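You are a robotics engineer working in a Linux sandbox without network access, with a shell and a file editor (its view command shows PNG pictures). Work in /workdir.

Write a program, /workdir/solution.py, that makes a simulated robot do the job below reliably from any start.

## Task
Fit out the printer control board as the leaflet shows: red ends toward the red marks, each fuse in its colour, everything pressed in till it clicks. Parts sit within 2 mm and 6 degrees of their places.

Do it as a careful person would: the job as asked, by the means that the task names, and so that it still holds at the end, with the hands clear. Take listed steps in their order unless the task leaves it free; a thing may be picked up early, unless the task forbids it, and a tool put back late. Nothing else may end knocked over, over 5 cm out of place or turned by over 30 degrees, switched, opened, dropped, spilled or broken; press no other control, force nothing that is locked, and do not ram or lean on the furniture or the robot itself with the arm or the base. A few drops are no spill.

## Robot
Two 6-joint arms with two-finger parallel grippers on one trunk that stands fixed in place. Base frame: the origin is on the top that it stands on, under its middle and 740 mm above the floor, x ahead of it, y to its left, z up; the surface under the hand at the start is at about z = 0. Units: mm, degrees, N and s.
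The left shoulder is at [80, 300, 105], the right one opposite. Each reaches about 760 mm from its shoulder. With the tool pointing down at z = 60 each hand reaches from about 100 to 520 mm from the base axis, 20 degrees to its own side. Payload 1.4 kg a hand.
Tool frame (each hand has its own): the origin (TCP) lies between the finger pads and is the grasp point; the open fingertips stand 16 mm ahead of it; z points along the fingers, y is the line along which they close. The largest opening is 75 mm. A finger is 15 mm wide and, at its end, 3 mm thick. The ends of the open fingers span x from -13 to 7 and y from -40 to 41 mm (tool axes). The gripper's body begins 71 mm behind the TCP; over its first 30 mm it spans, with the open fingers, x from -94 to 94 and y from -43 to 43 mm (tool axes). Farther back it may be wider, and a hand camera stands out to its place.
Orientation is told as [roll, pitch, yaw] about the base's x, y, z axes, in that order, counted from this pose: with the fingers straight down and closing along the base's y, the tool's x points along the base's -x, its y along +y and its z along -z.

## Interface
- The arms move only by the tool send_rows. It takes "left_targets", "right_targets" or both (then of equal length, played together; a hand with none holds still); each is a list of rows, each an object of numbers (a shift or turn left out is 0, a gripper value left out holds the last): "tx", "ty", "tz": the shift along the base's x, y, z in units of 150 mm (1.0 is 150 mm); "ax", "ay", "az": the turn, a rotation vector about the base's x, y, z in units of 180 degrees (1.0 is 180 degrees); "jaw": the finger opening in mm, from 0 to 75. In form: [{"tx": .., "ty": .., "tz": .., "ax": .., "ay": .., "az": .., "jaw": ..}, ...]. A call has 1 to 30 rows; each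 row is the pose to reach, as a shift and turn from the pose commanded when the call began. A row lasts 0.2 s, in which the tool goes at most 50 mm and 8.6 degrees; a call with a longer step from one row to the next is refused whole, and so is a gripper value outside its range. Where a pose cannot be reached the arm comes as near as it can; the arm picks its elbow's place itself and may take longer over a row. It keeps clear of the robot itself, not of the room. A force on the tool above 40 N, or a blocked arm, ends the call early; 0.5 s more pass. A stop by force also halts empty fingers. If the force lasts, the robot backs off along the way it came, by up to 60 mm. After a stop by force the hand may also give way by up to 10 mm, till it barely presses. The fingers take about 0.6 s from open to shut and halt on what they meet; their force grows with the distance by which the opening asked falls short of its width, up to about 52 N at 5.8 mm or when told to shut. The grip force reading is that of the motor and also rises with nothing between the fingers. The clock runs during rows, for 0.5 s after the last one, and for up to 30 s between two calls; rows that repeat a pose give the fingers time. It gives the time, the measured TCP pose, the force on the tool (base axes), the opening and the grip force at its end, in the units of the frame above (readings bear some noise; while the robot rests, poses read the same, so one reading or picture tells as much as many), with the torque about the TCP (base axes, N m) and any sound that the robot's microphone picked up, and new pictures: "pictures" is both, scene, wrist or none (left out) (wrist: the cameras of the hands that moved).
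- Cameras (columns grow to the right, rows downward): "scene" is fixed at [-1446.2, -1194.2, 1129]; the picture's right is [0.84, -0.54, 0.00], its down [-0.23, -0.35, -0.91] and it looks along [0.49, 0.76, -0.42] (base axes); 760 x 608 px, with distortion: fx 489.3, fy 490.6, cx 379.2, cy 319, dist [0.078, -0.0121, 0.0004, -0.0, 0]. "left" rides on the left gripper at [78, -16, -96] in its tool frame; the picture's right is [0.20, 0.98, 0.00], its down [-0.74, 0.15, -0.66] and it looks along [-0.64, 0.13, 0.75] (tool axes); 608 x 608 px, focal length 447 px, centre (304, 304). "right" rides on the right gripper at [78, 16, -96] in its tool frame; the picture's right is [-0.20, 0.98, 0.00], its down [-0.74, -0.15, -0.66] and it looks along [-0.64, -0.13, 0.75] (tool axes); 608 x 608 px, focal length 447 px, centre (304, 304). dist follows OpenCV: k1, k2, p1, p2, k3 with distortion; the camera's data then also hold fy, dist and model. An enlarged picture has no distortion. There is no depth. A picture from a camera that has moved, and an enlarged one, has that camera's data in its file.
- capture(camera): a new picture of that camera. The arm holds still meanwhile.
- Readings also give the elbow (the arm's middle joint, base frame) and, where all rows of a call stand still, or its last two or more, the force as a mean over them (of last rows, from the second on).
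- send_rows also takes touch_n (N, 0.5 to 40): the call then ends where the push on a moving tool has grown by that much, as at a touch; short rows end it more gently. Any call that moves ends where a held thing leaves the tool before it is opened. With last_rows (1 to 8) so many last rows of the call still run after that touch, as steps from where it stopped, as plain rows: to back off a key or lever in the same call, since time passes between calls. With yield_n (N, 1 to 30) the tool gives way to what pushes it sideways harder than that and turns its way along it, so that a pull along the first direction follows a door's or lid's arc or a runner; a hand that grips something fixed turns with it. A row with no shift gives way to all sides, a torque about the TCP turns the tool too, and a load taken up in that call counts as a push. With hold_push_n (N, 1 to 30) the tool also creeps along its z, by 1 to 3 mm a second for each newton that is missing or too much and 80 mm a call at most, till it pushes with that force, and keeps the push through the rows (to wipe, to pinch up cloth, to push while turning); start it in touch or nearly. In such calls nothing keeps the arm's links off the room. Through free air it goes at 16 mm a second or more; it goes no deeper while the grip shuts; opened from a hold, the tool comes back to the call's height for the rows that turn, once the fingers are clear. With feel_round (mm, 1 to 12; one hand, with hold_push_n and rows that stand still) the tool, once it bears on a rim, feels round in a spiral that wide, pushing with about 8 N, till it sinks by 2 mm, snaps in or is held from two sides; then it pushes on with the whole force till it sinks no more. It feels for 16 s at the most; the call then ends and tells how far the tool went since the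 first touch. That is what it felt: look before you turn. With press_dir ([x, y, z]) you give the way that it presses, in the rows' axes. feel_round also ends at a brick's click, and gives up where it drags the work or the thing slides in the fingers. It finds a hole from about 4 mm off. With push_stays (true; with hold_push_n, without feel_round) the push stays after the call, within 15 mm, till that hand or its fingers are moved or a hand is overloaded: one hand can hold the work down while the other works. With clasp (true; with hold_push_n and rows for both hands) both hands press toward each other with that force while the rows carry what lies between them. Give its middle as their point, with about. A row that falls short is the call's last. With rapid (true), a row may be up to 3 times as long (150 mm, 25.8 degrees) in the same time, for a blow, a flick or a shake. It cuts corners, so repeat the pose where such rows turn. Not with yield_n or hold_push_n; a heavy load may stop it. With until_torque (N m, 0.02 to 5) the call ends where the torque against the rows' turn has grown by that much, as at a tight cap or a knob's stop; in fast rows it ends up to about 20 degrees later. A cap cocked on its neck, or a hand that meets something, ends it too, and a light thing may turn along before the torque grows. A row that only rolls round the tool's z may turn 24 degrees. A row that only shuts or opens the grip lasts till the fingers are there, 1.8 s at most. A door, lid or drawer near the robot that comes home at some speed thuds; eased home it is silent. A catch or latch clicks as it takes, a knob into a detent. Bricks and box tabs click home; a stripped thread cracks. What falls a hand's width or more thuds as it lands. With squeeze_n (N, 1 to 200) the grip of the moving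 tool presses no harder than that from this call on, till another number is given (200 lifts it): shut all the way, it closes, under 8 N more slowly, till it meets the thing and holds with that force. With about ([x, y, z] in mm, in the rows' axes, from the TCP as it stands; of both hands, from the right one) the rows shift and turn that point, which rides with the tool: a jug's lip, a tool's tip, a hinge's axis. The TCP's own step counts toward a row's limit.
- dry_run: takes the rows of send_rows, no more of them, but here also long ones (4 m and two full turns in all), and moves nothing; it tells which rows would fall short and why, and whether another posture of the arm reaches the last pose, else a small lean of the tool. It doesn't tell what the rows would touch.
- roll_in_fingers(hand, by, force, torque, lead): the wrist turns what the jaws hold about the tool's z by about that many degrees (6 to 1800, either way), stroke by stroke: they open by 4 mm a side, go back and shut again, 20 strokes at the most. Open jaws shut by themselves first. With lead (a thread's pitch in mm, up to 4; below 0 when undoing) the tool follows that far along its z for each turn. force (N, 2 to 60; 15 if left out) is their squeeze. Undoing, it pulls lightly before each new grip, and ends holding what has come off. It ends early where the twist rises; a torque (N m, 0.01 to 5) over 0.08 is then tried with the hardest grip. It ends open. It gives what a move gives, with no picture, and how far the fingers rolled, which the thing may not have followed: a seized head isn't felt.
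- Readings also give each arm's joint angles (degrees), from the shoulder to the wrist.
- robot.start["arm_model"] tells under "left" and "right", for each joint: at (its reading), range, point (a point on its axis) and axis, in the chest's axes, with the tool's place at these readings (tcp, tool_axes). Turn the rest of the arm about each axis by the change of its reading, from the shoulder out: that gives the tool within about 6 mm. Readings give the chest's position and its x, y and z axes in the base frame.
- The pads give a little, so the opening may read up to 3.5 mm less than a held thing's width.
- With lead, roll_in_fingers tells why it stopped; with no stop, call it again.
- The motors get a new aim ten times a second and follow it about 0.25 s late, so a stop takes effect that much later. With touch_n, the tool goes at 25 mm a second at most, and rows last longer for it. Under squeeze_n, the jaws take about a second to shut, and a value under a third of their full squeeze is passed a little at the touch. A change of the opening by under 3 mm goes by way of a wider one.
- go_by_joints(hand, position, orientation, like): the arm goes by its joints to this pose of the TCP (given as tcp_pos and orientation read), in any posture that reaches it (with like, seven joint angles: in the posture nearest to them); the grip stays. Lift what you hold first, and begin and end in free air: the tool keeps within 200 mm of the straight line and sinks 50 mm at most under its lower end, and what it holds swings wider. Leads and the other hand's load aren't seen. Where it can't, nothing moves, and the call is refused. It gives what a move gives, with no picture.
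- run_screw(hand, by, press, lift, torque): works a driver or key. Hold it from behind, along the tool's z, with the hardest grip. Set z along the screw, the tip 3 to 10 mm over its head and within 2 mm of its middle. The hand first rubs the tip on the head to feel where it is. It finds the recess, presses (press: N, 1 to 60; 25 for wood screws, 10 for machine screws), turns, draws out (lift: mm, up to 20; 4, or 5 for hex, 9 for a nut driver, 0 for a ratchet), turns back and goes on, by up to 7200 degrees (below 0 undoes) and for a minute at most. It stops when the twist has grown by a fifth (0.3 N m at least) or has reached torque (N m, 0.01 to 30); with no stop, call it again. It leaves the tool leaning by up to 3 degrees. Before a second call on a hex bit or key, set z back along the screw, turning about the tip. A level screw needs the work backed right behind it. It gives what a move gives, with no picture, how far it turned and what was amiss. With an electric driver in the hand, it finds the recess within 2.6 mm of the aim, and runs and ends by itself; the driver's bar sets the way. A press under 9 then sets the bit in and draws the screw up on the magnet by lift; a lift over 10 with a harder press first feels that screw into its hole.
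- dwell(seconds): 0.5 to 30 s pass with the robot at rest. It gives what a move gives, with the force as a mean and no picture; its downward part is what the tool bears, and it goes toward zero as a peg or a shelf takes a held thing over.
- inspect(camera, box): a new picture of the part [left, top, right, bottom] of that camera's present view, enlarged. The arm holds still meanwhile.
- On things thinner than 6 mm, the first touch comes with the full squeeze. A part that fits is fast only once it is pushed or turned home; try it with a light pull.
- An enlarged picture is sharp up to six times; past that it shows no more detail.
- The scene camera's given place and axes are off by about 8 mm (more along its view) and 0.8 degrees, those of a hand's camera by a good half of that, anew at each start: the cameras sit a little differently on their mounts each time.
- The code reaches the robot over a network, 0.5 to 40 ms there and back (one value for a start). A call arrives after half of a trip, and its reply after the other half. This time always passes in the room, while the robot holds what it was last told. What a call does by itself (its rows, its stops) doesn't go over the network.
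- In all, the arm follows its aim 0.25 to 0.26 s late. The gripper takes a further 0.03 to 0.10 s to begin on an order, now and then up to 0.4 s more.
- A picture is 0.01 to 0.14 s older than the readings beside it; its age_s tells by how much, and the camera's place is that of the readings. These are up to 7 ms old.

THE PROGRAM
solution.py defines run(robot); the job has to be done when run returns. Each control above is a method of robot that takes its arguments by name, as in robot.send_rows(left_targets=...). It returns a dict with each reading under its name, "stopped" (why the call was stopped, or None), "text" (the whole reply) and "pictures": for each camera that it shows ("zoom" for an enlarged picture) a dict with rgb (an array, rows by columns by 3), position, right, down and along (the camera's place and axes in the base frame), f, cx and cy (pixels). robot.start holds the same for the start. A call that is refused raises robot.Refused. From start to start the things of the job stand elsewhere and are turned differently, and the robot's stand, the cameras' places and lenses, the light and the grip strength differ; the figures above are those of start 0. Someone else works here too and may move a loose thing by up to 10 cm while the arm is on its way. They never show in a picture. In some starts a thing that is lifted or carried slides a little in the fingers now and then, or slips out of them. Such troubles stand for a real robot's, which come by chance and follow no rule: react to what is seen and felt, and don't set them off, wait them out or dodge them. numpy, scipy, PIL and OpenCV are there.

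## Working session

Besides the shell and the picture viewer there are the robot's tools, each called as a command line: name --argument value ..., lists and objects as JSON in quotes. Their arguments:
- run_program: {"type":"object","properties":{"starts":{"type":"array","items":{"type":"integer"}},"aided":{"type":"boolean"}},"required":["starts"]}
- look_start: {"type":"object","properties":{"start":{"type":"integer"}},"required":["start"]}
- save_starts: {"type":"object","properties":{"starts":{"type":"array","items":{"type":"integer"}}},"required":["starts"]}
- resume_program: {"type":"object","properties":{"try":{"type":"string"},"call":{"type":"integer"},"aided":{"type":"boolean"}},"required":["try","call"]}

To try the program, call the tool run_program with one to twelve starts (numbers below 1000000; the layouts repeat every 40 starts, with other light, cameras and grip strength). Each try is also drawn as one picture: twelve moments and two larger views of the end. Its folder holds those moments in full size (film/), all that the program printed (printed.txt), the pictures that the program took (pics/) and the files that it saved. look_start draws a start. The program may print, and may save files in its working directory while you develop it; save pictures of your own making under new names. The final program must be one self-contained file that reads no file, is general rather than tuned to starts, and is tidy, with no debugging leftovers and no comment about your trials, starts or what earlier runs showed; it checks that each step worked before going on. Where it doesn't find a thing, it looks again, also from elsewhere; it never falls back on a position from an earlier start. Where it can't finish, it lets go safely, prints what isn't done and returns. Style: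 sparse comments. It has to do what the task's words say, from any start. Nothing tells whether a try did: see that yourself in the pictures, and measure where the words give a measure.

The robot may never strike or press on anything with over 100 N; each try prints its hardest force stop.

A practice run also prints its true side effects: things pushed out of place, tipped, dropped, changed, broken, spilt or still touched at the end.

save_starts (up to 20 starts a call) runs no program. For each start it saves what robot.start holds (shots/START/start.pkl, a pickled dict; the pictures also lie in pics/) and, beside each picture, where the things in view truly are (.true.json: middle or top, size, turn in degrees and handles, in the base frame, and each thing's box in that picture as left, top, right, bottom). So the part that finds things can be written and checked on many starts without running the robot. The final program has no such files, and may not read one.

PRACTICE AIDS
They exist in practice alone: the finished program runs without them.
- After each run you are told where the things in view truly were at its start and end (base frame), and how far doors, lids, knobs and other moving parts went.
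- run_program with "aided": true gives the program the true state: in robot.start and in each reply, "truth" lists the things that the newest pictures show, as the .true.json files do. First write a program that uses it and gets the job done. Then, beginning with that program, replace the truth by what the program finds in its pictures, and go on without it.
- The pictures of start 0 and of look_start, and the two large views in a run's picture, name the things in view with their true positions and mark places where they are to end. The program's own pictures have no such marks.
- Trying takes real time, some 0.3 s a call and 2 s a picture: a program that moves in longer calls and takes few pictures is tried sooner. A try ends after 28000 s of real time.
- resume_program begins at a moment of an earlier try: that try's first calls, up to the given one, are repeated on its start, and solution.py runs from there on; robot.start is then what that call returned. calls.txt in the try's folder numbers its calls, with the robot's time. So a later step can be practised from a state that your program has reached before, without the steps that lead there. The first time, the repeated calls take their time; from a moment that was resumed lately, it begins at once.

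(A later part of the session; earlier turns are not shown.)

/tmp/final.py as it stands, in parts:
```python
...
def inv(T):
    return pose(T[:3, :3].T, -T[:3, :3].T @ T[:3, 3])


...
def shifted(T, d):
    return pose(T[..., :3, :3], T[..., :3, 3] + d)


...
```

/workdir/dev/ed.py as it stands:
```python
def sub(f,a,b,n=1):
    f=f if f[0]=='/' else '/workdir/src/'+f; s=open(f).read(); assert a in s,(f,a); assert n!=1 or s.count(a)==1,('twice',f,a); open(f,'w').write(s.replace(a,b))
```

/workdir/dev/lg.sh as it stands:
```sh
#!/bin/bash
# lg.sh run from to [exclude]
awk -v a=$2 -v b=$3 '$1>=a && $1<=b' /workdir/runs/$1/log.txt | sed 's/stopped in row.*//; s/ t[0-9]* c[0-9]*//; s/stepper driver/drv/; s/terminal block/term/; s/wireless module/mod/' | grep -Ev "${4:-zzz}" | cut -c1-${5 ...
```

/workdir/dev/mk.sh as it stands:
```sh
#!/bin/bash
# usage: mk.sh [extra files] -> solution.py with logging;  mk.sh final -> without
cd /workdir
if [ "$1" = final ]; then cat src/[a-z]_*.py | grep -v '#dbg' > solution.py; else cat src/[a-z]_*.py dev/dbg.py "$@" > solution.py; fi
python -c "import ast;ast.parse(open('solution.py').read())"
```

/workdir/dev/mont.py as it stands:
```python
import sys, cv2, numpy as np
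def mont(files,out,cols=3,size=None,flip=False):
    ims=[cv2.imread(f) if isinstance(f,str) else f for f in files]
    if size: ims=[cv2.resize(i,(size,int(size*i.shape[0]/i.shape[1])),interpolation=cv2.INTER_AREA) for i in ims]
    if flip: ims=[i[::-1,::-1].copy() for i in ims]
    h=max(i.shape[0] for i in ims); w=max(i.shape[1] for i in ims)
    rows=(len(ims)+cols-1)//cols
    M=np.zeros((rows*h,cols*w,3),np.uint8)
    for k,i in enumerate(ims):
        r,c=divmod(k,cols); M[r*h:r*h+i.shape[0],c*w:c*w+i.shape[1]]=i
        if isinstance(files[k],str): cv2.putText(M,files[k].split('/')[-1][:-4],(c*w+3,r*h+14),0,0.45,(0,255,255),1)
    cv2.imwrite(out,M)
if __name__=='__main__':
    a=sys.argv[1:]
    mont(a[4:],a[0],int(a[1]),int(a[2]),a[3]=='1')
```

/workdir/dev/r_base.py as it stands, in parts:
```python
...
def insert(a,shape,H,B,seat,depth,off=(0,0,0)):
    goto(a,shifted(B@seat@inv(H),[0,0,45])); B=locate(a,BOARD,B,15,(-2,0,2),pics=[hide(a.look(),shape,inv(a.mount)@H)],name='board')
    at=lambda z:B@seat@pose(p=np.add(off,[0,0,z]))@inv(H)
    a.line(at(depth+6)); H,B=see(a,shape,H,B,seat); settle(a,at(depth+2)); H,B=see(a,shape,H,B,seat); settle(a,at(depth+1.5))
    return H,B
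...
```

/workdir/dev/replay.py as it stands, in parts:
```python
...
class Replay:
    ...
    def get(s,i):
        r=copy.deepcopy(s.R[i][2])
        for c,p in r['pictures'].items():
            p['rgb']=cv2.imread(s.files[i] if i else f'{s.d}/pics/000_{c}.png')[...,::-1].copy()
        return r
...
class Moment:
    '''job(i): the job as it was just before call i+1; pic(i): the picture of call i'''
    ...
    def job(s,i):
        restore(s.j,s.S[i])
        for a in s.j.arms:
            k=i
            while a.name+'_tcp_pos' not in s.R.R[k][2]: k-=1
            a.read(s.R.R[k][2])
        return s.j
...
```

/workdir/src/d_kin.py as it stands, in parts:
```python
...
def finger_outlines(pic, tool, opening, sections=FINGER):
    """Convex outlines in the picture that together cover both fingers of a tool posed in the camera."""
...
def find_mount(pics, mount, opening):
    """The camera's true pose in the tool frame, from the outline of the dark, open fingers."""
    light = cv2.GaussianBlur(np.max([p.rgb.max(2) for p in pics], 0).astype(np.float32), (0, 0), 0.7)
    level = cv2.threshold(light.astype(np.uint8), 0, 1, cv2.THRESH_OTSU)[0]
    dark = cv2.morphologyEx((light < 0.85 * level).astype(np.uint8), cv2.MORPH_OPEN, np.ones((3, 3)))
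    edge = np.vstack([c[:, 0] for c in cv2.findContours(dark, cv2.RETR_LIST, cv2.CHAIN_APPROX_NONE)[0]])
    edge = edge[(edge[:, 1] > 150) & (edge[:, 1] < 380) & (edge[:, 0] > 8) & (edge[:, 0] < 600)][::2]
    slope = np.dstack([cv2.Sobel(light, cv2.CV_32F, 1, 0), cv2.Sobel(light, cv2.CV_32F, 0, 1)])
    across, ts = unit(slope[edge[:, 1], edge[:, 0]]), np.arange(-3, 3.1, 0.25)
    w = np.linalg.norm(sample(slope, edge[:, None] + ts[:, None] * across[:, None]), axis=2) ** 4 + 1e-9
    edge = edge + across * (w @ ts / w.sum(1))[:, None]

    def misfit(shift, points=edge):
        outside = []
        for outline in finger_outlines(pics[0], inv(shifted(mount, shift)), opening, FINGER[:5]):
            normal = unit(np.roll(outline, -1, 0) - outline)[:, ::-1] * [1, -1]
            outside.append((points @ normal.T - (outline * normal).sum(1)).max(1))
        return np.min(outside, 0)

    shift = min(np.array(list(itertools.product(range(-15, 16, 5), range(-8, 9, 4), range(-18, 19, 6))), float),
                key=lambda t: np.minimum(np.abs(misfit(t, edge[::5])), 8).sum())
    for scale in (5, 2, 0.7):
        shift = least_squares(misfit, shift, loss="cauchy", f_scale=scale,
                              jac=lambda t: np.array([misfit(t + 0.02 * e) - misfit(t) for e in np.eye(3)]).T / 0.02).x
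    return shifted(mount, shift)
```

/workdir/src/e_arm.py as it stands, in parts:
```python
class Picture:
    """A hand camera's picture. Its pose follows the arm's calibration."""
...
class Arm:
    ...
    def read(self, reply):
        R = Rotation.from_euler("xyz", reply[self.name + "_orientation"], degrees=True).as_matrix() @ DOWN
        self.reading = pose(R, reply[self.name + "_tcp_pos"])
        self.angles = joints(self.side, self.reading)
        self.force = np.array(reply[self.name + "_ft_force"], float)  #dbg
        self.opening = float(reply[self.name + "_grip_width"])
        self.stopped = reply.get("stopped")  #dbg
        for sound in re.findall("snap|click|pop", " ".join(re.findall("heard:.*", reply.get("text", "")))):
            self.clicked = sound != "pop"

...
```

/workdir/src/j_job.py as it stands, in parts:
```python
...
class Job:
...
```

```bash
cd /workdir; ls runs/044_start209 | head -5; grep -n -E "rough|view|calibrated|find board" runs/044_start209/log.txt | head -50; echo; grep -E "rough|calibrated|find board" runs/044_start239/log.txt | head; echo;  grep -E "rough|calibrated|view" runs/044_start238/log.txt | head -20
```

```text
calls.txt
film
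film.png
log.txt
o0078_board.jpg
1:46 t63 c19 rough board [323.5 -37.2] 66.98 leaflet [529. -9.]
2:51 t96 c22 view left [ 23.2 -1. 102.6 58.8 52. 105. ] [318.6 -50.8 -17.2] 67.31 0.80
3:53 t102 c23 view left [ 60.4 29.6 61.2 82.2 102.1 -0.3] [310.5 -61.3 -11.6] 65.75 0.92
4:55 t107 c24 view left [ 53.7 -17.9 133.2 23. 95.8 111.5] [322. -48.4 -4.4] 67.25 0.83
5:58 t116 c26 view left [ 71. 15.1 89.3 65.7 116.4 -111.3] [299.3 -47. -15.4] 66.36 0.87
6:61 t125 c27 view left [ 50.8 14.8 82.7 68.6 91.4 110.6] [317.4 -44.7 -12.1] 66.04 0.92
7:64 t133 c28 view right [ 7.7 -1.1 105. 69.3 48.5 100.3] [304.4 -32.1 3.4] 71.19 0.86
8:67 t142 c30 view right [ 67.7 -2.2 95.8 75. 115.7 -99.9] [297.7 -36. -2.9] 71.81 0.82
9:70 t151 c31 view right [ 44.9 -39. 132.5 44.4 89.9 104.9] [301.8 -33.2 1.1] 72.01 0.80
10:72 t156 c32 view right [37.8 15.8 81.6 74. 79. -6.4] [301.3 -33.2 1. ] 71.96 0.93
11:74 t161 c34 view right [ 48.7 8.4 90.9 71.4 100.5 107.8] [299.3 -35.1 0.6] 72.02 0.93
12:76 t169 c35 view right [ 43.3 -21.7 113.7 60. 89.2 -106.5] [299.7 -33.3 0.3] 71.91 0.87
13:76 t169 c37 calibrated [309.6 -43.3] 69.65 [ 5.4 1.4 13.6 4.1 7.1 1.6 0.2 1.4 0.5 1.1 0.4] [-0.6 0.9 -4.9 5.7 0.2 2.9 0.7 0.8 0.3] [-1. 0.2 -0.3 0.3 1.3 1.3 -0. 0. -0.4]
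15:81 t184 c39 view left [ 66.2 -19.5 140. 17.7 103.5 -107.2] [309.4 -57.7 4.7] 70.71 0.87
16:84 t194 c40 view left [ 25. -4.2 110. 52.1 52.3 103.6] [309. -50.2 -0.6] 69.72 0.86
17:86 t200 c42 view left [ 63.7 29.1 65.1 77.6 102.3 -0.4] [309.7 -46.7 2.1] 69.51 0.91
18:88 t206 c44 view left [ 57.3 -20. 138.3 18.6 97.6 110.9] [321.8 -49.5 6.9] 69.70 0.83
19:92 t222 c46 view left [ 53.2 12.9 88.5 63.1 91.7 109.6] [311.8 -39.5 0.8] 69.40 0.93
20:95 t229 c48 view right [ 7.4 -4.4 108.6 69.8 47. 112.3] [308.6 -41.5 -0.7] 69.62 0.85
21:98 t239 c50 view right [ 71.3 -4.4 97.9 76.1 114.9 -98.3] [309.5 -42.9 -0.2] 69.75 0.80
22:101 t248 c51 view right [ 48.8 -42.6 133.8 46.7 90.6 105.8] [310.4 -42.8 0.7] 69.46 0.77
23:103 t253 c53 view right [38.5 12.2 86.2 72.7 77.6 7.1] [309.5 -42.8 0. ] 69.71 0.92
24:105 t258 c54 view right [ 46.3 -25.2 115.9 61. 88.8 -106. ] [309.3 -42. 0.3] 69.70 0.87
25:107 t266 c55 view right [ 51.1 5.2 94.5 71.1 99.4 108. ] [309. -43.6 0.5] 69.72 0.95
26:107 t266 c56 calibrated [310.7 -43.6] 69.66 [ 9.1 1.7 2.3 13.6 11.9 2. 0.2 1.3 0.3 0.7 0.8] [-1.5 0.2 -3.6 5.2 -0.6 2.6 0.2 0.4 0.7] [-1.1 0.2 -0.2 0.3 1.4 1.4 0. 0.1 -0.5]
28:112 t278 c57 view left [ 66.2 -17.9 138.1 17.7 103.6 -107.7] [308.4 -51.9 -0.2] 70.22 0.90
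29:115 t287 c59 view left [ 26.7 -3.1 108.2 52.1 53.3 104.7] [311.2 -44.1 -1.8] 69.81 0.84
30:117 t293 c60 view left [ 64.3 29.8 64.1 77.8 103. -0.5] [312.5 -43.3 1.4] 69.65 0.90
31:119 t298 c61 view left [ 58.5 -18.3 136.6 18.6 98.5 111.3] [323.7 -41.8 4.1] 69.88 0.82
32:123 t310 c64 view left [ 74.9 15.3 92.5 61.8 117.3 -111.3] [305.9 -36.3 -2. ] 69.67 0.87
33:126 t321 c66 view right [ 7.1 -3.8 108.1 70.1 46.8 111.7] [309.9 -42.9 -1.4] 69.46 0.86
34:129 t331 c68 view right [ 70.9 -4.6 98.1 75.9 114.7 -99. ] [310.5 -43.3 0.1] 69.72 0.81
35:132 t340 c69 view right [ 47.7 -42.6 133.8 46.6 89.6 104.8] [312. -43.6 1. ] 69.34 0.78
36:134 t344 c70 view right [38.2 12.5 85.9 72.9 77.4 6.5] [310. -43.8 -0.2] 69.73 0.92
37:136 t350 c72 view right [ 45.7 -25. 115.8 61. 88.4 -106.7] [310.5 -43.5 0.1] 69.59 0.85
38:138 t357 c73 view right [ 50.7 5.2 94.4 71. 99.2 107.4] [309.8 -44.1 0.2] 69.77 0.95
39:138 t357 c74 calibrated [309.6 -43.4] 69.65 [12.2 5.7 4.8 11.5 6.8 1.5 0.2 1.7 0.3 0.4 0.8] [-1. 0.3 -3.2 4.6 -0.2 2. -0. 1. 0. ] [-1. 0.2 -0.2 0.3 1.4 1.5 0. 0.1 -0.5]
87:199 t461 c108 find board [309.4 -44.1 39.6] [314.8 -33.7 -1.3]
89:201 t467 c109 find board [314.8 -33.7 39.6] [299.4 -50.7 -0.1]
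91:204 t478 c111 find board [299.4 -50.7 39.6] [308.6 -43.7 -0.4]
93:207 t491 c112 find board [308.6 -43.7 39.6] None
233:459 t929 c154 find board [310.4 -44.4 39.6] [315.3 -32.8 -1.2]
235:461 t935 c156 find board [315.3 -32.8 39.6] None
370:710 t1304 c234 find board [312. -48.7 39.6] [298.8 -47.1 -2.1]
372:712 t1310 c236 find board [298.8 -47.1 39.6] [313. -34.7 -1.7]
374:715 t1321 c238 find board [313. -34.7 39.6] [309.2 -44. -0.4]

46 t63 c12 rough board [312.9 155. ] -92.71 leaflet [519. 201.]
73 t162 c30 calibrated [330.9 172. ] -90.51 [ 0.9 1.2 0.3 0.6 63.7 8.2 1. ] [-3.1 0.2 -0.6 -0.8 -0.3 -1.1 0.2 0.1 0.2] [ 4.7 0.2 1.4 3.6 1.5 4. 0.2 1. -0.1]
104 t256 c50 calibrated [386.6 135.6] -96.30 [0.4 1.1 0.6 0.9 1.2 1.1 0.6 2.7 2.6 1.7] [ 1.3 0.4 -0.9 -1. -0.2 -1. 0.1 -0. 0.4] [-2. 1.5 -0.2 4.1 1.4 1.7 -0.2 0.1 0.5]

46 t63 c13 rough board [193.1 48.7] 10.21 leaflet [524. 33.]
48 t80 c15 view left [ 81.4 -36.6 121.4 72.1 106.2 -86.9] [187.6 42.8 8.4] 9.89 0.93
51 t89 c16 view left [ 11.3 -30.8 127.2 73.6 49. 90.1] [188.2 52.2 -0.4] 10.06 0.82
53 t93 c17 view left [56.3 4.2 95.5 80.2 90. 86.3] [187.9 45.6 1.6] 9.81 0.89
55 t99 c19 view left [ 54.7 0.5 99.6 77.5 76.2 -65. ] [186. 47.8 2.2] 9.53 0.91
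57 t104 c20 view left [25.6 16. 99.7 80.9 50.9 4.7] [181.8 52. -0.8] 9.30 0.93
59 t107 c22 view left [ 38.5 -19.5 123.4 57.8 68.4 42. ] [187.4 47. 3.3] 9.97 0.91
62 t114 c23 view right [ 44.7 -20.1 136. 31.7 61.6 98.1] [184.3 55.1 -1.3] 9.89 0.96
66 t128 c26 view right [55.6 19.5 78.4 79.4 76.2 70.9] [186. 52. 1.6] 9.90 0.93
68 t132 c27 view right [40.2 22.5 87.1 74.8 48.2 -6.5] [184.7 53.9 2.5] 10.05 0.87
70 t137 c28 view right [ 36.2 17.5 98.2 72.1 48.6 108.3] [183.6 53.4 2.2] 9.43 0.95
73 t146 c30 view right [ 63.7 -12.9 118.7 48.7 78. -98.6] [186.1 54.2 0. ] 10.48 0.86
73 t146 c31 calibrated [188. 55.8] 9.02 [1.9 0.9 1. 1. 3.3 0.8 1.5 2.5 0.7 2.1 1.1] [-1.8 0.6 -0. 1.1 -0.7 -2.1 -0.1 -0.2 0.7] [ 0.2 0.1 0. -0.8 0.4 1.5 -0.1 0.2 -0.4]
```

```bash
cd /workdir; cat > dev/t_mount.py <<'E'
import sys; sys.path.insert(0,'/workdir/dev')
from replay import *
for d in sorted(glob.glob('/workdir/runs/'+sys.argv[1])):
    try:
        R=Replay(d); j=Job(R); nom=[a.seat for a in j.arms]
        S={}
        with open(d+'/states.pkl','rb') as f:
            for _ in range(120):
                i,st=pickle.load(f); S[i]=st
        st=S[max(S)]
        print(d.split('/')[-1], *[(np.round((inv(np.eye(4))@a[0])[:3,3]-n[:3,3],1), np.round(a[1][6:],2)) for a,n in zip(st['arms'],nom)], flush=True)
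    except Exception as e: print(d,e)
E
OMP_NUM_THREADS=1 python3 dev/t_mount.py '04[234]_*'
```

```text
042_start140 (array([-3.1, -1.9,  7.5]), array([ 0.26, -0.  , -0.15])) (array([-2.9,  2.9,  0.2]), array([0.17, 0.07, 0.09]))
042_start141 (array([ 1.1, -0.1, -2.4]), array([0.23, 0.04, 0.26])) (array([-0.8, -1.8, 11.2]), array([0.4 , 0.14, 0.11]))
042_start142 (array([-6.5, -1.7, -0.7]), array([-0.07, -0.23, -0.34])) (array([-2.9,  2.2, -1.7]), array([ 0.03,  0.1 , -0.23]))
042_start145 (array([ 2.1, -4.7, -2.2]), array([ 0.04, -0.15,  0.62])) (array([-0.4,  2.4,  0.5]), array([-0.1 ,  0.24, -0.43]))
042_start147 (array([1.3, 6.9, 0.7]), array([ 0.44,  0.03, -0.2 ])) (array([ 3.5,  3.9, -1.9]), array([-0.11,  0.17,  0.08]))
042_start148 (array([-3.3,  2.3, -3.3]), array([ 0.18,  0.33, -0.14])) (array([ 5.8,  4.3, -0.9]), array([ 0.02, -0.1 , -0.02]))
042_start149 (array([-6.7, -1.9,  6.1]), array([0.52, 0.08, 0.17])) (array([-4. ,  1.7,  5.7]), array([0.  , 0.17, 0.27]))
042_start150 (array([ 1.9,  1.5, -0.4]), array([-0.16, -0.03,  0.09])) (array([ 4.2, -1.2, -5.9]), array([-0.1 ,  0.17,  0.35]))
042_start152 (array([-4.5,  0.3, -2.9]), array([-0.03, -0.1 ,  0.04])) (array([-0.5,  0.6,  1.9]), array([0.19, 0.17, 0.26]))
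042_start153 (array([-1.2,  3.6,  4. ]), array([0.14, 0.13, 0.29])) (array([1.2, 2.1, 2.8]), array([ 0.02,  0.06, -0.29]))
042_start155 (array([-1.5,  2. ,  2.6]), array([ 0.19, -0.11,  0.05])) (array([ 4.9, -4.5,  0.6]), array([-0.09, -0.02, -0.57]))
042_start157 (array([-5.5, -3.3,  1.9]), array([ 0.13, -0.06, -0.28])) (array([ 8.6,  3.1, -5.4]), array([0.2 , 0.1 , 0.16]))
043_start160 (array([-4.1,  1.9,  1.5]), array([ 0.21, -0.07, -0.04])) (array([ 7.2,  1.3, -2.7]), array([0.18, 0.09, 0.  ]))
043_start162 (array([0.3, 2.7, 3.6]), array([ 0.28, -0.37, -0.31])) (array([ 0.8, -6.7,  3.8]), array([-0.1 ,  0.18,  0.25]))
043_start168 (array([0.5, 4.9, 3.8]), array([-0.09,  0.02,  0.2 ])) (array([-2. , -5.7,  3.7]), array([ 0.  , -0.06, -0.42]))
043_start169 (array([-7.5, -2. ,  7.2]), array([0.33, 0.07, 0.65])) (array([-4.5, -2.1,  2.5]), array([-0.  ,  0.02, -0.14]))
043_start174 (array([ 7.2, -5.1, -5.9]), array([ 0.18, -0.18,  0.02])) (array([ 1., -1.,  4.]), array([ 0.18,  0.06, -0.24]))
043_start183 (array([-2.2, -3. ,  0.3]), array([-0.03, -0.09,  0.27])) (array([ 2.7, -5.4,  1.5]), array([-0.14,  0.01, -0.5 ]))
043_start186 (array([-5.4,  2.3,  8.7]), array([-0.  ,  0.32, -0.1 ])) (array([-0.5, -3. ,  4.7]), array([ 0.02, -0.07, -0.31]))
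043_start191 (array([ 0.7, -2.5, -3. ]), array([-0.11, -0.03,  0.36])) (array([-3. ,  1. ,  1.2]), array([0.2 , 0.01, 0.24]))
043_start194 (array([ 4.3,  1. , -8.8]), array([ 0.23, -0.12,  0.18])) (array([-6.4, -1.7, 10.3]), array([ 0.31,  0.23, -0.21]))
043_start196 (array([-2.7,  0.6,  0.1]), array([-0.53, -0.04, -0.11])) (array([ 8.2,  5. , -5. ]), array([ 0.03, -0.15, -0.29]))
043_start198 (array([-2. ,  2.1,  4.4]), array([ 0.04, -0.12,  0.39])) (array([-0.1, -0.5,  3.2]), array([0.16, 0.29, 0.07]))
043_start199 (array([0. , 2.9, 1.9]), array([0.35, 0.12, 0.31])) (array([-7.6,  2.8,  7.3]), array([ 0.08, -0.06, -0.04]))
044_start204 (array([  7.1,  -1.9, -11. ]), array([-0.07, -0.07,  0.41])) (array([-7.1, -0.4,  8.4]), array([ 0.41, -0.01,  0.47]))
044_start206 (array([-0.2, -1.7,  4.7]), array([0.19, 0.02, 0.85])) (array([ 4. , -1.8,  2.8]), array([-0.01, -0.01, -0.7 ]))
044_start209 (array([-8.7, -0.8,  7.2]), array([0.15, 0.36, 0.75])) (array([0.6, 0. , 1. ]), array([ 0.03,  0.08, -0.51]))
044_start212 (array([ 0.6, -3. , -6.2]), array([-0.07, -0.27, -0.03])) (array([3.1, 3.5, 3.1]), array([ 0.27,  0.17, -0.23]))
044_start214 (array([-7.1, -0.2,  6.7]), array([-0.01, -0.11,  0.2 ])) (array([-0.6, -5.8,  5.6]), array([-0.19,  0.24,  0.12]))
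044_start221 (array([-2.1,  4.9,  4.6]), array([ 0.38,  0.01, -0.06])) (array([-0.4, -1.3, -3.7]), array([-0.03,  0.24, -0.31]))
044_start224 (array([-1.4,  2.6,  0.7]), array([ 0.1 , -0.21, -0.24])) (array([ 4.1,  0.2, -6.7]), array([-0.08,  0.03, -0.06]))
044_start231 (array([-1.9, -0.3, -3.6]), array([ 0.21, -0.06,  0.54])) (array([5.4, 2.3, 0.4]), array([-0.05, -0.05,  0.11]))
044_start234 (array([-5.7,  2.5,  4.2]), array([ 0.09, -0.22, -0.07])) (array([ 5.2, -1.9,  0.8]), array([ 0.31,  0.1 , -0.98]))
044_start236 (array([-2.4,  2.3, -2.2]), array([ 0.14, -0.07,  0.37])) (array([ 0.8, -0.6,  1.7]), array([ 0.43, -0.05,  0.09]))
044_start238 (array([ 2.5,  2.4, -5.8]), array([-0.13, -0.2 ,  0.72])) (array([-0.8, -0.4,  2.5]), array([-0.08,  0.22, -0.35]))
044_start239 (array([-4.5, -0.3,  4.8]), array([ 0.08, -0.03,  0.37])) (array([-5.3, -2. ,  7.4]), array([-0.25,  0.07,  0.47]))
```

```bash
cd /workdir; cat > /tmp/m1.py <<'E'
import sys; sys.path.insert(0,'/workdir/dev')
from replay import *
M=Moment(sys.argv[1])
side=int(sys.argv[2])
idx=[i for i in M.R.files if i<48 and M.R.R[i][1].get('camera')==('left','right')[side]]
print(idx)
j=M.job(60); arm=j.arms[side]
pics=[]
for i in idx:
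    pics.append(Picture(list(M.R.get(i)['pictures'].values())[0],arm))
light=np.max([p.rgb.max(2) for p in pics],0)
im=cv2.cvtColor(light,cv2.COLOR_GRAY2BGR)
im=cv2.resize(im,None,fx=2,fy=2)
for o in finger_outlines(pics[0],inv(arm.seat),75.0):
    cv2.polylines(im,[((o+0.25)*2*16).astype(np.int32)],True,(0,255,255),1,cv2.LINE_AA,4)
cv2.imwrite('/tmp/m1.png',im[250:950])
print(arm.seat, arm.opening)
E
OMP_NUM_THREADS=1 python3 /tmp/m1.py 044_start209 0
```

```text
[4, 6, 8, 10, 12, 14, 16, 18, 21, 23]
[[  0.2   -0.74  -0.64  68.93]
 [  0.98   0.15   0.13 -17.23]
 [  0.    -0.66   0.75 -88.61]
 [  0.     0.     0.     1.  ]] 75.0
```

View /tmp/m1.png

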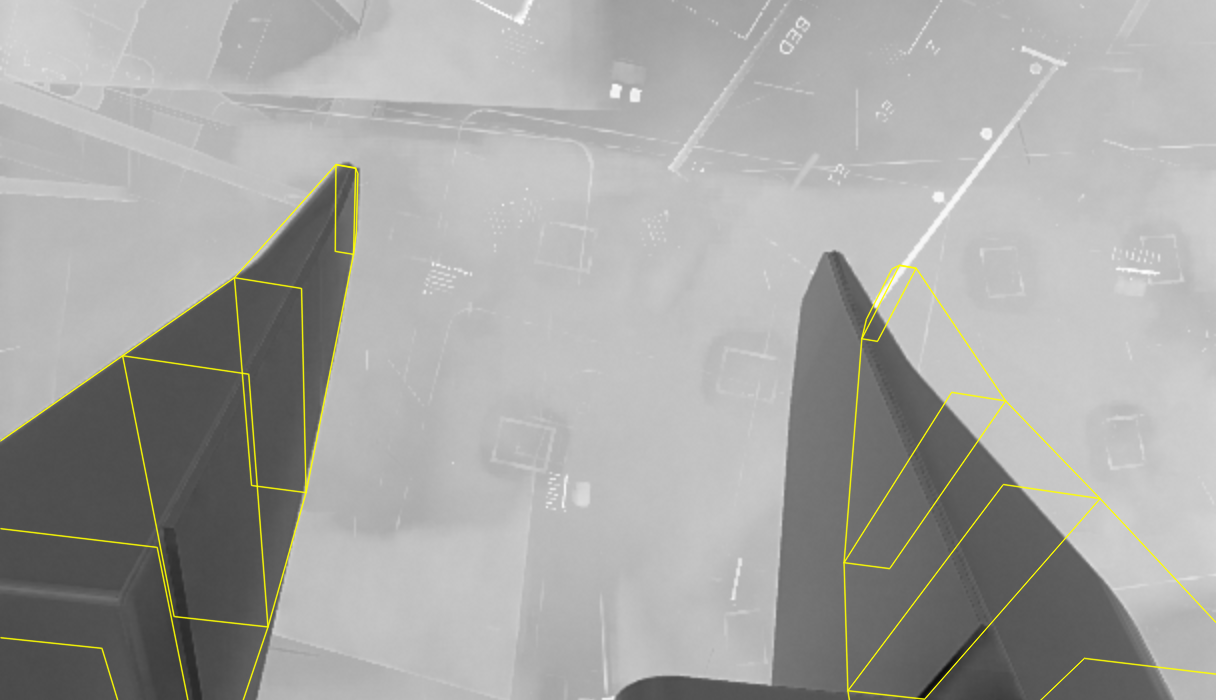

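```bash
cd /workdir; mkdir -p dev/bak/src044; cp src/*.py dev/bak/src044/; cat dev/ed.py; python3 - <<'E'
import sys; sys.path.insert(0,'/workdir/dev')
from ed import sub
sub('d_kin.py','''    shift = min(np.array(list(itertools.product(range(-15, 16, 5), range(-8, 9, 4), range(-18, 19, 6))), float),
                key=lambda t: np.minimum(np.abs(misfit(t, edge[::5])), 8).sum())
    for scale in (5, 2, 0.7):
        shift = least_squares(misfit, shift, loss="cauchy", f_scale=scale,
                              jac=lambda t: np.array([misfit(t + 0.02 * e) - misfit(t) for e in np.eye(3)]).T / 0.02).x
    return shifted(mount, shift)
''','''    def slopes(shift):
        return (np.array([misfit(shift + 0.02 * e) for e in np.eye(3)]) - misfit(shift)).T / 0.02

    def polished(shift):
        for scale in (10, 3, 0.7):
            shift = least_squares(misfit, shift, slopes, loss="cauchy", f_scale=scale, xtol=1e-3, ftol=1e-4).x
        return shift

    grid = np.array(list(itertools.product(range(-15, 16, 5), range(-12, 13, 4), range(-18, 19, 6))), float)
    starts = sorted(grid, key=lambda t: np.minimum(np.abs(misfit(t, edge[::5])), 20).sum())[:8]
    return shifted(mount, min(map(polished, starts), key=lambda t: np.minimum(np.abs(misfit(t)), 3).sum()))
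''')
E
dev/mk.sh; cat dev/lib.py | head -30; ls runs | wc -l; ls runs | sed 's/_.*//' | uniq | tr '\n' ' '; df -h /workdir | tail -1
```

```text
def sub(f,a,b,n=1):
    f=f if f[0]=='/' else '/workdir/src/'+f; s=open(f).read(); assert a in s,(f,a); assert n!=1 or s.count(a)==1,('twice',f,a); open(f,'w').write(s.replace(a,b))
import glob,pickle,json,sys,time,copy,types
exec(''.join(open(f).read() for f in sorted(glob.glob('/workdir/src/[a-z]_*.py'))))
exec(open('/workdir/dev/dbg.py').read())
from mont import mont
np.set_printoptions(precision=2,suppress=True,linewidth=180)
exec(open('/workdir/dev/ov.py').read())
class Fake:
    def __init__(s,start): s.start=start
def start_of(n): return pickle.load(open(f'/workdir/shots/{n}/start.pkl','rb'))
def tfrom(t):
    R=rot([0,0,t['yaw']]); return pose(R,[t['centre'][0],t['centre'][1],0])
KIND={'stepper driver':'driver','red fuse':'red fuse','blue fuse':'blue fuse','terminal block':'terminal','wireless module':'module','fan bridge':'bridge'}
def survey_file(n): return sorted(glob.glob(f'/workdir/runs/02[2-6]_start{n}/survey.pkl'))[-1]
def truth(n):
    try: return json.load(open(f'/workdir/dev/truth/{n}.json'))
    except FileNotFoundError: pass
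    out=[]
    for t in pickle.load(open(survey_file(n),'rb'))['truth']:
        if not any(o['name']==t['name'] and np.linalg.norm(np.subtract(o['centre'],t['centre']))<4 for o in out): out.append(t)
    json.dump(out,open(f'/workdir/dev/truth/{n}.json','w')); return out
def load_survey(n):
    d=pickle.load(open(survey_file(n),'rb')); s=d['start']
    A={h:Arm(Fake(s),h) for h in('left','right')}; pics=[]
    for h,q,o,p in d['pics']:
        a=A[h]; a.angles,a.opening=q,o; p['rgb']=cv2.imdecode(p['rgb'],1); pics.append(Picture(p,a))
    for a in A.values(): a.balance=white_balance([p for p in pics if p.arm is a])
    return A,pics
def load_cal(n):
    A,pics=load_survey(n); c=pickle.load(open(f'/workdir/dev/truth/cal{n}.pkl','rb'))
    for h,a in A.items(): a.seat=c[h][0]; a.adjust(c[h][1])
164
003 004 005 006 007 008 009 010 011 012 013 014 015 016 017 018 019 020 021 022 023 024 025 026 027 028 029 030 031 032 033 034 035 036 037 038 039 040 041 042 043 044 /dev/vda        252G   13G   69G  16% /
```

```bash
cd /workdir; cat > dev/t_mount.py <<'E'
import sys; sys.path.insert(0,'/workdir/dev')
from replay import *
for d in sorted(glob.glob('/workdir/runs/'+sys.argv[1])):
    try:
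        R=Replay(d); j=Job(R); nom=[a.seat for a in j.arms]
        S={}
        with open(d+'/states.pkl','rb') as f:
            for _ in range(60):
                i,st=pickle.load(f); S[i]=st
        st=S[max(S)]; out=[]
        for side,arm in enumerate(j.arms):
            idx=[i for i in R.files if i<50 and R.R[i][1].get('camera')==arm.name][:10]
            arm.opening=R.R[idx[-1]-1][2][arm.name+'_grip_width']
            pics=[Picture(list(R.get(i)['pictures'].values())[0],arm) for i in idx]
            t=time.process_time(); m=find_mount(pics,nom[side],arm.opening); t=time.process_time()-t
            out.append((np.round((m-nom[side])[:3,3],1), round(float(np.linalg.norm((m-st['arms'][side][0])[:3,3])),2), round(t,1)))
        print(d.split('/')[-1], *out, flush=True)
    except Exception as e: print(d,repr(e))
E
OMP_NUM_THREADS=1 python3 dev/t_mount.py '04[34]_*' > /tmp/tm1.txt & OMP_NUM_THREADS=1 python3 dev/t_mount.py '04[012]_*' > /tmp/tm2.txt; wait; cat /tmp/tm1.txt /tmp/tm2.txt | sed 's/array//g'
```

```text
043_start160 (([-4.1,  1.9,  1.5]), 0.02, 0.6) (([ 7.2,  1.3, -2.7]), 0.0, 0.5)
043_start162 (([0.3, 2.7, 3.6]), 0.0, 0.6) (([ 0.8, -6.7,  3.8]), 0.0, 0.5)
043_start168 (([0.5, 4.9, 3.8]), 0.0, 0.5) (([-2. , -5.7,  3.7]), 0.01, 0.5)
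043_start169 (([-7.5, -2. ,  7.2]), 0.0, 0.6) (([-4.5, -2.1,  2.5]), 0.0, 0.5)
043_start174 (([ 7.2, -5.1, -5.9]), 0.0, 0.4) (([ 1., -1.,  4.]), 0.0, 0.4)
043_start183 (([-2.2, -3. ,  0.3]), 0.0, 0.5) (([ 2.7, -5.4,  1.5]), 0.0, 0.5)
043_start186 (([-5.4,  2.3,  8.7]), 0.0, 0.6) (([-0.5, -3. ,  4.7]), 0.01, 0.6)
043_start191 (([ 0.7, -2.5, -3. ]), 0.0, 0.5) (([-3. ,  1. ,  1.2]), 0.0, 0.4)
043_start194 (([ 4.3,  1. , -8.8]), 0.01, 0.5) (([-6.4, -1.7, 10.3]), 0.0, 0.4)
043_start196 (([-2.7,  0.6,  0.1]), 0.0, 0.6) (([ 8.2,  5. , -5. ]), 0.03, 0.6)
043_start198 (([-2. ,  2.1,  4.4]), 0.0, 0.6) (([-0.1, -0.5,  3.2]), 0.0, 0.5)
043_start199 (([0. , 2.9, 1.9]), 0.0, 0.5) (([-7.6,  2.8,  7.3]), 0.01, 0.7)
044_start204 (([  7.1,  -1.9, -11. ]), 0.0, 0.7) (([-7.1, -0.4,  8.4]), 0.0, 0.6)
044_start206 (([-0.2, -1.7,  4.7]), 0.0, 0.5) (([ 4. , -1.8,  2.8]), 0.0, 0.5)
044_start209 (([ 1.4,  2.1, -8.8]), 19.08, 0.7) (([0.6, 0. , 1. ]), 0.0, 0.6)
044_start212 (([ 0.6, -3. , -6.3]), 0.01, 0.5) (([3.1, 3.5, 3.1]), 0.0, 0.5)
044_start214 (([-7.1, -0.2,  6.7]), 0.0, 0.4) (([-0.6, -5.8,  5.6]), 0.0, 0.4)
044_start221 (([-2.1,  4.9,  4.6]), 0.0, 0.6) (([-0.4, -1.3, -3.7]), 0.0, 0.4)
044_start224 (([-1.4,  2.6,  0.7]), 0.0, 0.6) (([ 4.1,  0.2, -6.7]), 0.0, 0.8)
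044_start231 (([-1.9, -0.3, -3.6]), 0.0, 0.6) (([5.4, 2.3, 0.4]), 0.0, 0.5)
044_start234 (([-5.7,  2.5,  4.2]), 0.0, 0.6) (([ 5.2, -1.9,  0.8]), 0.0, 0.6)
044_start236 (([-2.4,  2.3, -2.3]), 0.0, 0.7) (([ 0.8, -0.6,  1.7]), 0.0, 0.5)
044_start238 (([ 2.5,  2.4, -5.8]), 0.0, 0.5) (([-0.8, -0.4,  2.5]), 0.0, 0.6)
044_start239 (([-4.5, -0.3,  4.8]), 0.0, 0.6) (([-5.3, -2. ,  7.4]), 0.0, 0.6)
040_start103 (([-0.4,  2.6,  8.6]), 0.0, 0.5) (([ 2.3, -4.3, -7.7]), 0.0, 0.6)
040_start104 (([-1.7,  2.8,  2.1]), 0.01, 0.5) (([ 2.7, -0.9, 12.3]), 0.0, 0.4)
040_start83 (([-2.2, -4.3, -4.5]), 0.0, 0.5) (([-5.4,  2.4, -0.7]), 0.01, 0.7)
040_start86 (([ 2. , -0.3, -0.4]), 0.0, 0.5) (([ 2.5, -3.4, -4.1]), 0.0, 0.5)
040_start92 (([-6.4, -1.5,  0.5]), 0.0, 0.5) (([ 2.8,  2.3, -4.2]), 0.0, 0.5)
040_start93 (([ 6.7,  4.3, -8.7]), 0.04, 0.5) (([-12.9,   0. ,  16.3]), 0.0, 0.4)
040_start94 (([-3.4,  1.3,  4.5]), 0.0, 0.6) (([-2.7,  0.1,  5.4]), 0.0, 0.5)
040_start95 (([ 2.3,  0.5, -3. ]), 0.0, 0.6) (([-5.4, -0.3, -0.9]), 0.0, 0.5)
041_start121 (([ 0.1, -2.6, -1.2]), 0.0, 0.6) (([-3.2, -6.4,  6.3]), 0.0, 0.5)
041_start125 (([ 1.8, -2.8, -0.7]), 0.0, 0.5) (([1.3, 4.9, 2.2]), 0.0, 0.5)
041_start126 (([ 2.9,  1. , -2.1]), 0.0, 0.5) (([4.5, 2. , 0.2]), 0.01, 0.6)
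041_start127 (([-0.5,  1.4,  1. ]), 0.0, 0.5) (([ 1.9,  0.4, -9.9]), 0.01, 0.6)
041_start128 (([ 2. , -3. , -0.8]), 0.0, 0.5) (([-3.1, -4.8,  9.9]), 0.0, 0.5)
041_start130 (([ 7.7,  1.6, -3.8]), 0.01, 0.6) (([-9.8,  0.8,  9.5]), 0.0, 0.5)
041_start131 (([-0.1, -0.7,  0.9]), 0.0, 0.6) (([ 3.7, -5.7,  3.1]), 0.0, 0.5)
041_start132 (([-1.8, -2.5,  6.4]), 0.02, 0.6) (([ 8.7, -0.7, -3.9]), 0.0, 0.6)
041_start136 (([ 3. ,  0.3, -0.6]), 0.0, 0.6) (([-3. , -1.7,  4. ]), 0.0, 0.5)
041_start137 (([-0.7,  4. ,  0.5]), 0.0, 0.7) (([ 4.5, -4.6, -0.5]), 0.0, 0.5)
041_start138 (([ 0.1,  1.7, -1.6]), 0.0, 0.7) (([-2.5,  1.1,  1.2]), 0.0, 0.6)
041_start139 (([ 8.4, -2. , -6.9]), 0.01, 0.7) (([ 2.3,  3.1, -3.4]), 0.0, 0.7)
042_start140 (([-3.1, -1.9,  7.5]), 0.0, 0.5) (([-2.9,  2.9,  0.2]), 0.0, 0.6)
042_start141 (([ 1.1, -0.1, -2.4]), 0.0, 0.5) (([-0.8, -1.8, 11.2]), 0.0, 0.4)
042_start142 (([-6.5, -1.7, -0.7]), 0.0, 0.4) (([-2.9,  2.2, -1.7]), 0.0, 0.5)
042_start145 (([ 2.1, -4.7, -2.2]), 0.01, 0.5) (([-0.4,  2.4,  0.5]), 0.0, 0.5)
042_start147 (([1.3, 6.9, 0.7]), 0.0, 0.4) (([ 3.5,  3.9, -1.9]), 0.0, 0.5)
042_start148 (([-3.3,  2.3, -3.3]), 0.0, 0.4) (([ 5.8,  4.3, -0.9]), 0.0, 0.4)
042_start149 (([-6.7, -1.9,  6.1]), 0.0, 0.4) (([-4. ,  1.7,  5.7]), 0.0, 0.5)
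042_start150 (([ 1.9,  1.5, -0.4]), 0.0, 0.8) (([ 4.2, -1.2, -5.9]), 0.02, 0.9)
042_start152 (([-4.5,  0.3, -2.9]), 0.0, 0.6) (([-0.5,  0.6,  1.9]), 0.0, 0.6)
042_start153 (([-1.2,  3.6,  4. ]), 0.0, 0.6) (([1.2, 2.1, 2.8]), 0.0, 0.5)
042_start155 (([-1.5,  2. ,  2.6]), 0.0, 0.5) (([ 4.9, -4.5,  0.6]), 0.0, 0.6)
042_start157 (([-5.5, -3.3,  1.9]), 0.0, 0.5) (([ 8.6,  3.1, -5.4]), 0.0, 0.5)
```

```bash
cd /workdir; dev/lg.sh 044_start238 345 530 'board|way' 190 | head -120
```

```text
348 hold drv 9.30 [-0.2 -0.5 -0.9 0.2 0.3 -0.3] 0.96
348 STEP seat right 0.26 [66. 22. 42.1]
350 hold drv 9.20 [-0.1 -0. 0.3 -0.1 0.1 0.1] 0.94
354 hold drv 9.20 [-0.2 -0.1 0.3 0. 0.1 0.1] 0.89
358 aim [-0.9 -0.3 -0.2 0.2 -0.1 -0.2]
359 ! (heard: snap) 
359 pushed click [ 0.7 -0. 0.1] [-3.2 -5.4 -1.6]
360 home [-0.1 -0. -1.2] [ 0.9 0. 13.8]
362 let go 19.20 [-0.2 -0.9 -1.1]
365 confirm [-0.1 -0.2 0.4 0.6 -0.1 0.2] 0.78
365 PICK blue fuse [ 504.2 -245.2 2.7] right 164 19.10 0.19 [ 0. -0.2 -1. ]
367 follow blue fuse [ 3.3 -0.6 -3.8 1. -2.8 0.8] 0.79 0.80 0.79
369 follow blue fuse [ 0.6 1.3 0.6 -0.2 -1.1 0.4] 0.84 0.75 0.84
372 follow blue fuse [-0.2 -0.2 -0.1 -0.2 -0.2 -0.1] 0.91 0.71 0.91
372 down [ 1.6 0.9 -7. ] 
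373 grasp blue fuse 0.10 19.10 [ 1.1 0.9 -7.1 -0.2 -0.1 -0.1]
374 SETBACK the fingers missed the blue fuse (None None)
382 candidates (([ 504. -248.] {2}))
385 tray [-0.2 -3.3 -0. -0. 0. -0.1] 0.79
385 recognise [ 500.3 -246.9 10. ] (blue fuse 0.83)
385 identified [ 502.8 -246.5 2.8] (blue fuse [-1. 0. -0.] -133.45 0.83)
385 PICK blue fuse [ 502.8 -246.5 2.8] right 164 19.10 3.19 [-0. -0.2 -1. ]
387 follow blue fuse [ 3.7 -1.9 -2.6 1.2 -4. 0.3] 0.85 0.81 0.85
389 follow blue fuse [ 0.8 0.9 0.7 -0.1 -0.2 0.2] 0.84 0.75 0.84
396 follow blue fuse [ 0. 0.3 0.1 -0.2 0. -0.1] 0.89 0.72 0.89
396 down [0.1 1. 0.2] None
397 grasp blue fuse 17.80 19.10 [ 0.1 2.8 0.1 -0.6 0.3 0.4]
400 hold blue fuse 17.80 [ 0.8 -0. -0.8 0.4 1.3 -0.9] 0.50
400 STEP pass right 7.23 0
400 meeting 2 0 [330.6 191.7 140.1]
403 hold blue fuse 17.80 [ 0.3 0.1 -0.6 0.3 -1. -0.1] 0.48
404 follow blue fuse [ 1.9 0.8 0.2 0.2 -0.7 1. ] 0.67 0.62 0.67
407 follow blue fuse [-0.3 0.2 1.4 -0.8 -0.2 0.1] 0.58 0.57 0.56
413 grasp blue fuse 4.20 5.00 [-0.6 -0. 1.1 0.2 -0. 0.3]
417 hold blue fuse 4.20 [ 0.2 -0.1 0.7 0. 3.2 -0.3] 0.83
417 STEP seat left 0.00 [-46. -27. 41.6]
419 hold blue fuse 4.20 [-0.1 0. 0.4 0.2 2.4 0.1] 0.84
423 hold blue fuse 4.20 [-11.2 -0. 0.2 -0.4 3.8 -0.1] 0.76
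425 aim [ 0.2 0.3 -0.6 0. 0.2 -0. ]
426 pushed  [-0.4 0.9 8.2] [-0.8 4.8 -0.2]
429 hold blue fuse 4.20 [-6.4 0.2 -2.3 0.4 13.4 -0.1] 0.69
429 SETBACK the seat is out of reach with this grip (None None)
436 hold blue fuse 4.20 [-0.7 -0.2 0. -0.3 0.9 0.4] 0.02
436 STEP pass left 13.39 74
436 meeting 1 0 [ 284.7 -172.5 163.2]
440 hold blue fuse 4.20 [-0.7 -0.2 0. -0.3 0.9 0.4] 0.02
441 follow blue fuse [ 9.1 11. 4. -0.6 0.8 -1.2] 0.38 0.37 0.38
443 SETBACK the other hand didn't get the blue fuse (None None)
448 hold blue fuse 4.20 [-0.7 -0.2 0. -0.3 0.9 0.4] 0.02
448 STEP pass left 20.99 75
448 meeting 1 0 [408. -92.3 152.2]
452 hold blue fuse 4.20 [-0.6 -0.2 0. -0.3 0.8 0.4] 0.06
453 follow blue fuse [ 3.5 -0.6 0.4 0. -0.1 0. ] 0.09 -0.04 0.09
455 SETBACK the other hand didn't get the blue fuse (None None)
460 hold blue fuse 4.20 [-0.7 -0.2 0. -0.3 0.9 0.4] 0.02
460 STEP pass left 27.11 77
460 meeting 1 0 [233.7 -81.8 229. ]
464 hold blue fuse 4.20 [ 0.6 -0.1 0.1 -0.2 -0.7 0.4] 0.23
465 follow blue fuse [ 4.7 9.6 -5. -0.1 -1.1 1.1] 0.69 0.48 0.69
467 follow blue fuse [-0.3 0.1 0.5 -0.4 -0.1 0.2] 0.70 0.27 0.70
473 grasp blue fuse 0.20 5.00 [ 0.6 -0.4 -0.2 -0.1 0.3 0. ]
476 SETBACK the other hand didn't get the blue fuse (None None)
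481 hold blue fuse 4.20 [-0.7 -0.2 0. -0.3 0.9 0.4] 0.02
481 STEP pass left 31.56 75
481 meeting 1 0 [377.6 48.7 134.6]
485 hold blue fuse 4.20 [-0.6 -0.2 0.1 -0.3 0.8 0.4] 0.29
486 follow blue fuse [ 1.8 0.5 0.1 0. 0.1 -0.1] 0.07 -0.12 0.07
488 SETBACK the other hand didn't get the blue fuse (None None)
493 hold blue fuse 4.20 [-0.7 -0.2 0. -0.3 0.9 0.4] 0.02
493 STEP pass left 38.31 76
493 meeting 1 0 [345.6 61.1 138.7]
497 hold blue fuse 4.20 [-0.5 -0.2 0.1 -0.3 0.7 0.4] 0.06
498 follow blue fuse [-2.1 4.2 3.1 -0.2 0.2 -0.7] 0.47 0.58 0.47
500 follow blue fuse [ 0.5 0.9 0.5 -0. -0. 0.1] 0.31 0.11 0.31
502 SETBACK the other hand didn't get the blue fuse (None None)
507 hold blue fuse 4.20 [-0.7 -0.2 0. -0.3 0.9 0.4] 0.02
507 STEP pass left 45.12 78
507 meeting 1 0 [397.3 -63.6 110.2]
511 hold blue fuse 4.20 [-0.7 -0.2 0. -0.3 0.9 0.4] 0.02
512 follow blue fuse [ 5.6 6.6 5.2 -0.4 1. -1.2] 0.63 0.36 0.63
514 follow blue fuse [-0.2 1. -2.3 -0.2 0.2 0.1] 0.54 -0.07 0.54
520 grasp blue fuse 10.40 5.00 [-0.8 0.5 0. -0.1 0.1 -0.4]
523 SETBACK the other hand didn't get the blue fuse (None None)
526 hold blue fuse 4.10 [-0.6 -0.2 0. -0.3 0.8 0.4] 0.02
528 put 1.55 
```

```bash
cd /workdir/runs/044_start238; ls o04[1-6]*; python3 ../../dev/mont.py /tmp/m.png 4 380 0 o0417_hold.jpg o0419_hold.jpg o0423_hold.jpg o0429_hold.jpg o0436_hold.jpg o0440_hold.jpg o0441_follow.jpg o0465_follow.jpg; cat ../../dev/rt.py; python3 ../../dev/rt.py 044_start238 420 421 425 426 427 430 431 432 433 | cut -c1-420
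```

```text
o0417_hold.jpg
o0419_hold.jpg
o0420_board.jpg
o0423_board.jpg
o0423_hold.jpg
o0429_board.jpg
o0429_hold.jpg
o0435_board.jpg
o0436_hold.jpg
o0440_hold.jpg
o0441_follow.jpg
o0447_board.jpg
o0448_hold.jpg
o0452_hold.jpg
o0453_follow.jpg
o0459_board.jpg
o0460_hold.jpg
o0464_hold.jpg
o0465_follow.jpg
o0467_follow.jpg
from replay import *
R=Replay(glob.glob('/workdir/runs/'+sys.argv[1])[0]).R
for i in map(int,sys.argv[2:]):
    n,k,r=R[i]; h='left' if 'left_targets' in k else 'right'
    print(i,n,{a:(len(b),{x:round(y,3) for x,y in b[-1].items()}) if isinstance(b,list) and isinstance(b[0],dict) else b for a,b in k.items()},r.get(h+'_tcp_pos'),r.get(h+'_orientation'),r.get(h+'_joint angles'),r.get(h+'_ft_force'),'|',' / '.join(l for l in r['text'].split('\n') if not re.match(r'(left|right)_|clock|chest|\w+ joints allow',l))[:600])
420 capture {'camera': 'left'} None None None None | taken
421 send_rows {'left_targets': (2, {'tx': -0.032, 'ty': -0.02, 'tz': -0.204, 'ax': 0.015, 'ay': 0.009, 'az': -0.001}), 'touch_n': 18} [131.0, 9.8, 82.9] [0.3, 4.3, -78.5] [76.8, 20.0, 0.0, 91.4, 72.8, 90.5, -1.7] [0.8, 0.9, 0.3] | 
425 send_rows {'left_targets': (1, {'tx': -0.009, 'ty': -0.004, 'tz': -0.005, 'ax': 0.001, 'ay': 0.002, 'az': -0.0})} [135.1, -1.8, 77.8] [0.5, 8.3, -78.8] [76.7, 26.7, 0.0, 84.3, 77.3, 90.8, -2.0] [-0.7, 4.8, -0.8] | 
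426 send_rows {'left_targets': (5, {'tx': -0.002, 'ty': -0.003, 'tz': -0.113, 'ax': -0.0, 'ay': -0.0, 'az': 0.0}), 'touch_n': 10} [134.4, -1.0, 76.9] [0.5, 8.5, -78.8] [76.8, 26.8, 0.0, 84.5, 77.2, 90.8, -2.0] [-0.8, 4.8, -0.2] | stopped in row 3 (left hand): the force on the tool changed by as much as was asked; the commanded pose now lies on the row's line, as far along as the tool got
427 send_rows {'left_targets': (1, {'tx': -0.001, 'ty': 0.003, 'tz': 0.041, 'ax': -0.0, 'ay': -0.0, 'az': 0.0})} [134.5, -2.0, 82.3] [0.5, 8.4, -78.9] [76.8, 26.7, 0.0, 83.3, 78.4, 90.8, -2.0] [-1.7, 3.6, 0.8] | 
430 send_rows {'left_targets': (1, {'tx': 0.0, 'ty': 0.0, 'tz': 0.0, 'ax': 0.0, 'ay': 0.0, 'az': 0.0, 'jaw': 0.0})} [134.6, -2.1, 82.4] [0.5, 8.4, -78.9] [76.8, 26.7, 0.0, 83.3, 78.4, 90.8, -2.0] [-0.4, 3.0, 0.5] | 
431 send_rows {'left_targets': (1, {'tx': -0.0, 'ty': 0.001, 'tz': 0.097, 'ax': -0.0, 'ay': -0.0, 'az': -0.0})} [134.8, -2.3, 95.4] [0.5, 8.5, -78.9] [76.8, 26.7, 0.0, 80.4, 81.5, 90.8, -2.1] [-0.5, 1.1, -0.3] | 
432 send_rows {'left_targets': (2, {'tx': 0.006, 'ty': -0.026, 'tz': 0.21, 'ax': -0.02, 'ay': -0.005, 'az': 0.0})} [135.0, -6.2, 125.9] [0.6, 5.1, -79.1] [77.0, 24.2, 0.0, 76.0, 84.8, 90.8, -2.1] [0.9, -0.3, -0.2] | 
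433 send_rows {'left_targets': (16, {'tx': 0.544, 'ty': 2.773, 'tz': 0.69, 'ax': -0.078, 'ay': -0.182, 'az': 0.616})} [217.9, 410.2, 232.7] [0.0, -25.0, 35.1] [-34.9, -24.4, 0.0, 98.9, 80.5, 90.1, 0.3] [1.7, -0.2, 1.4] | 
```

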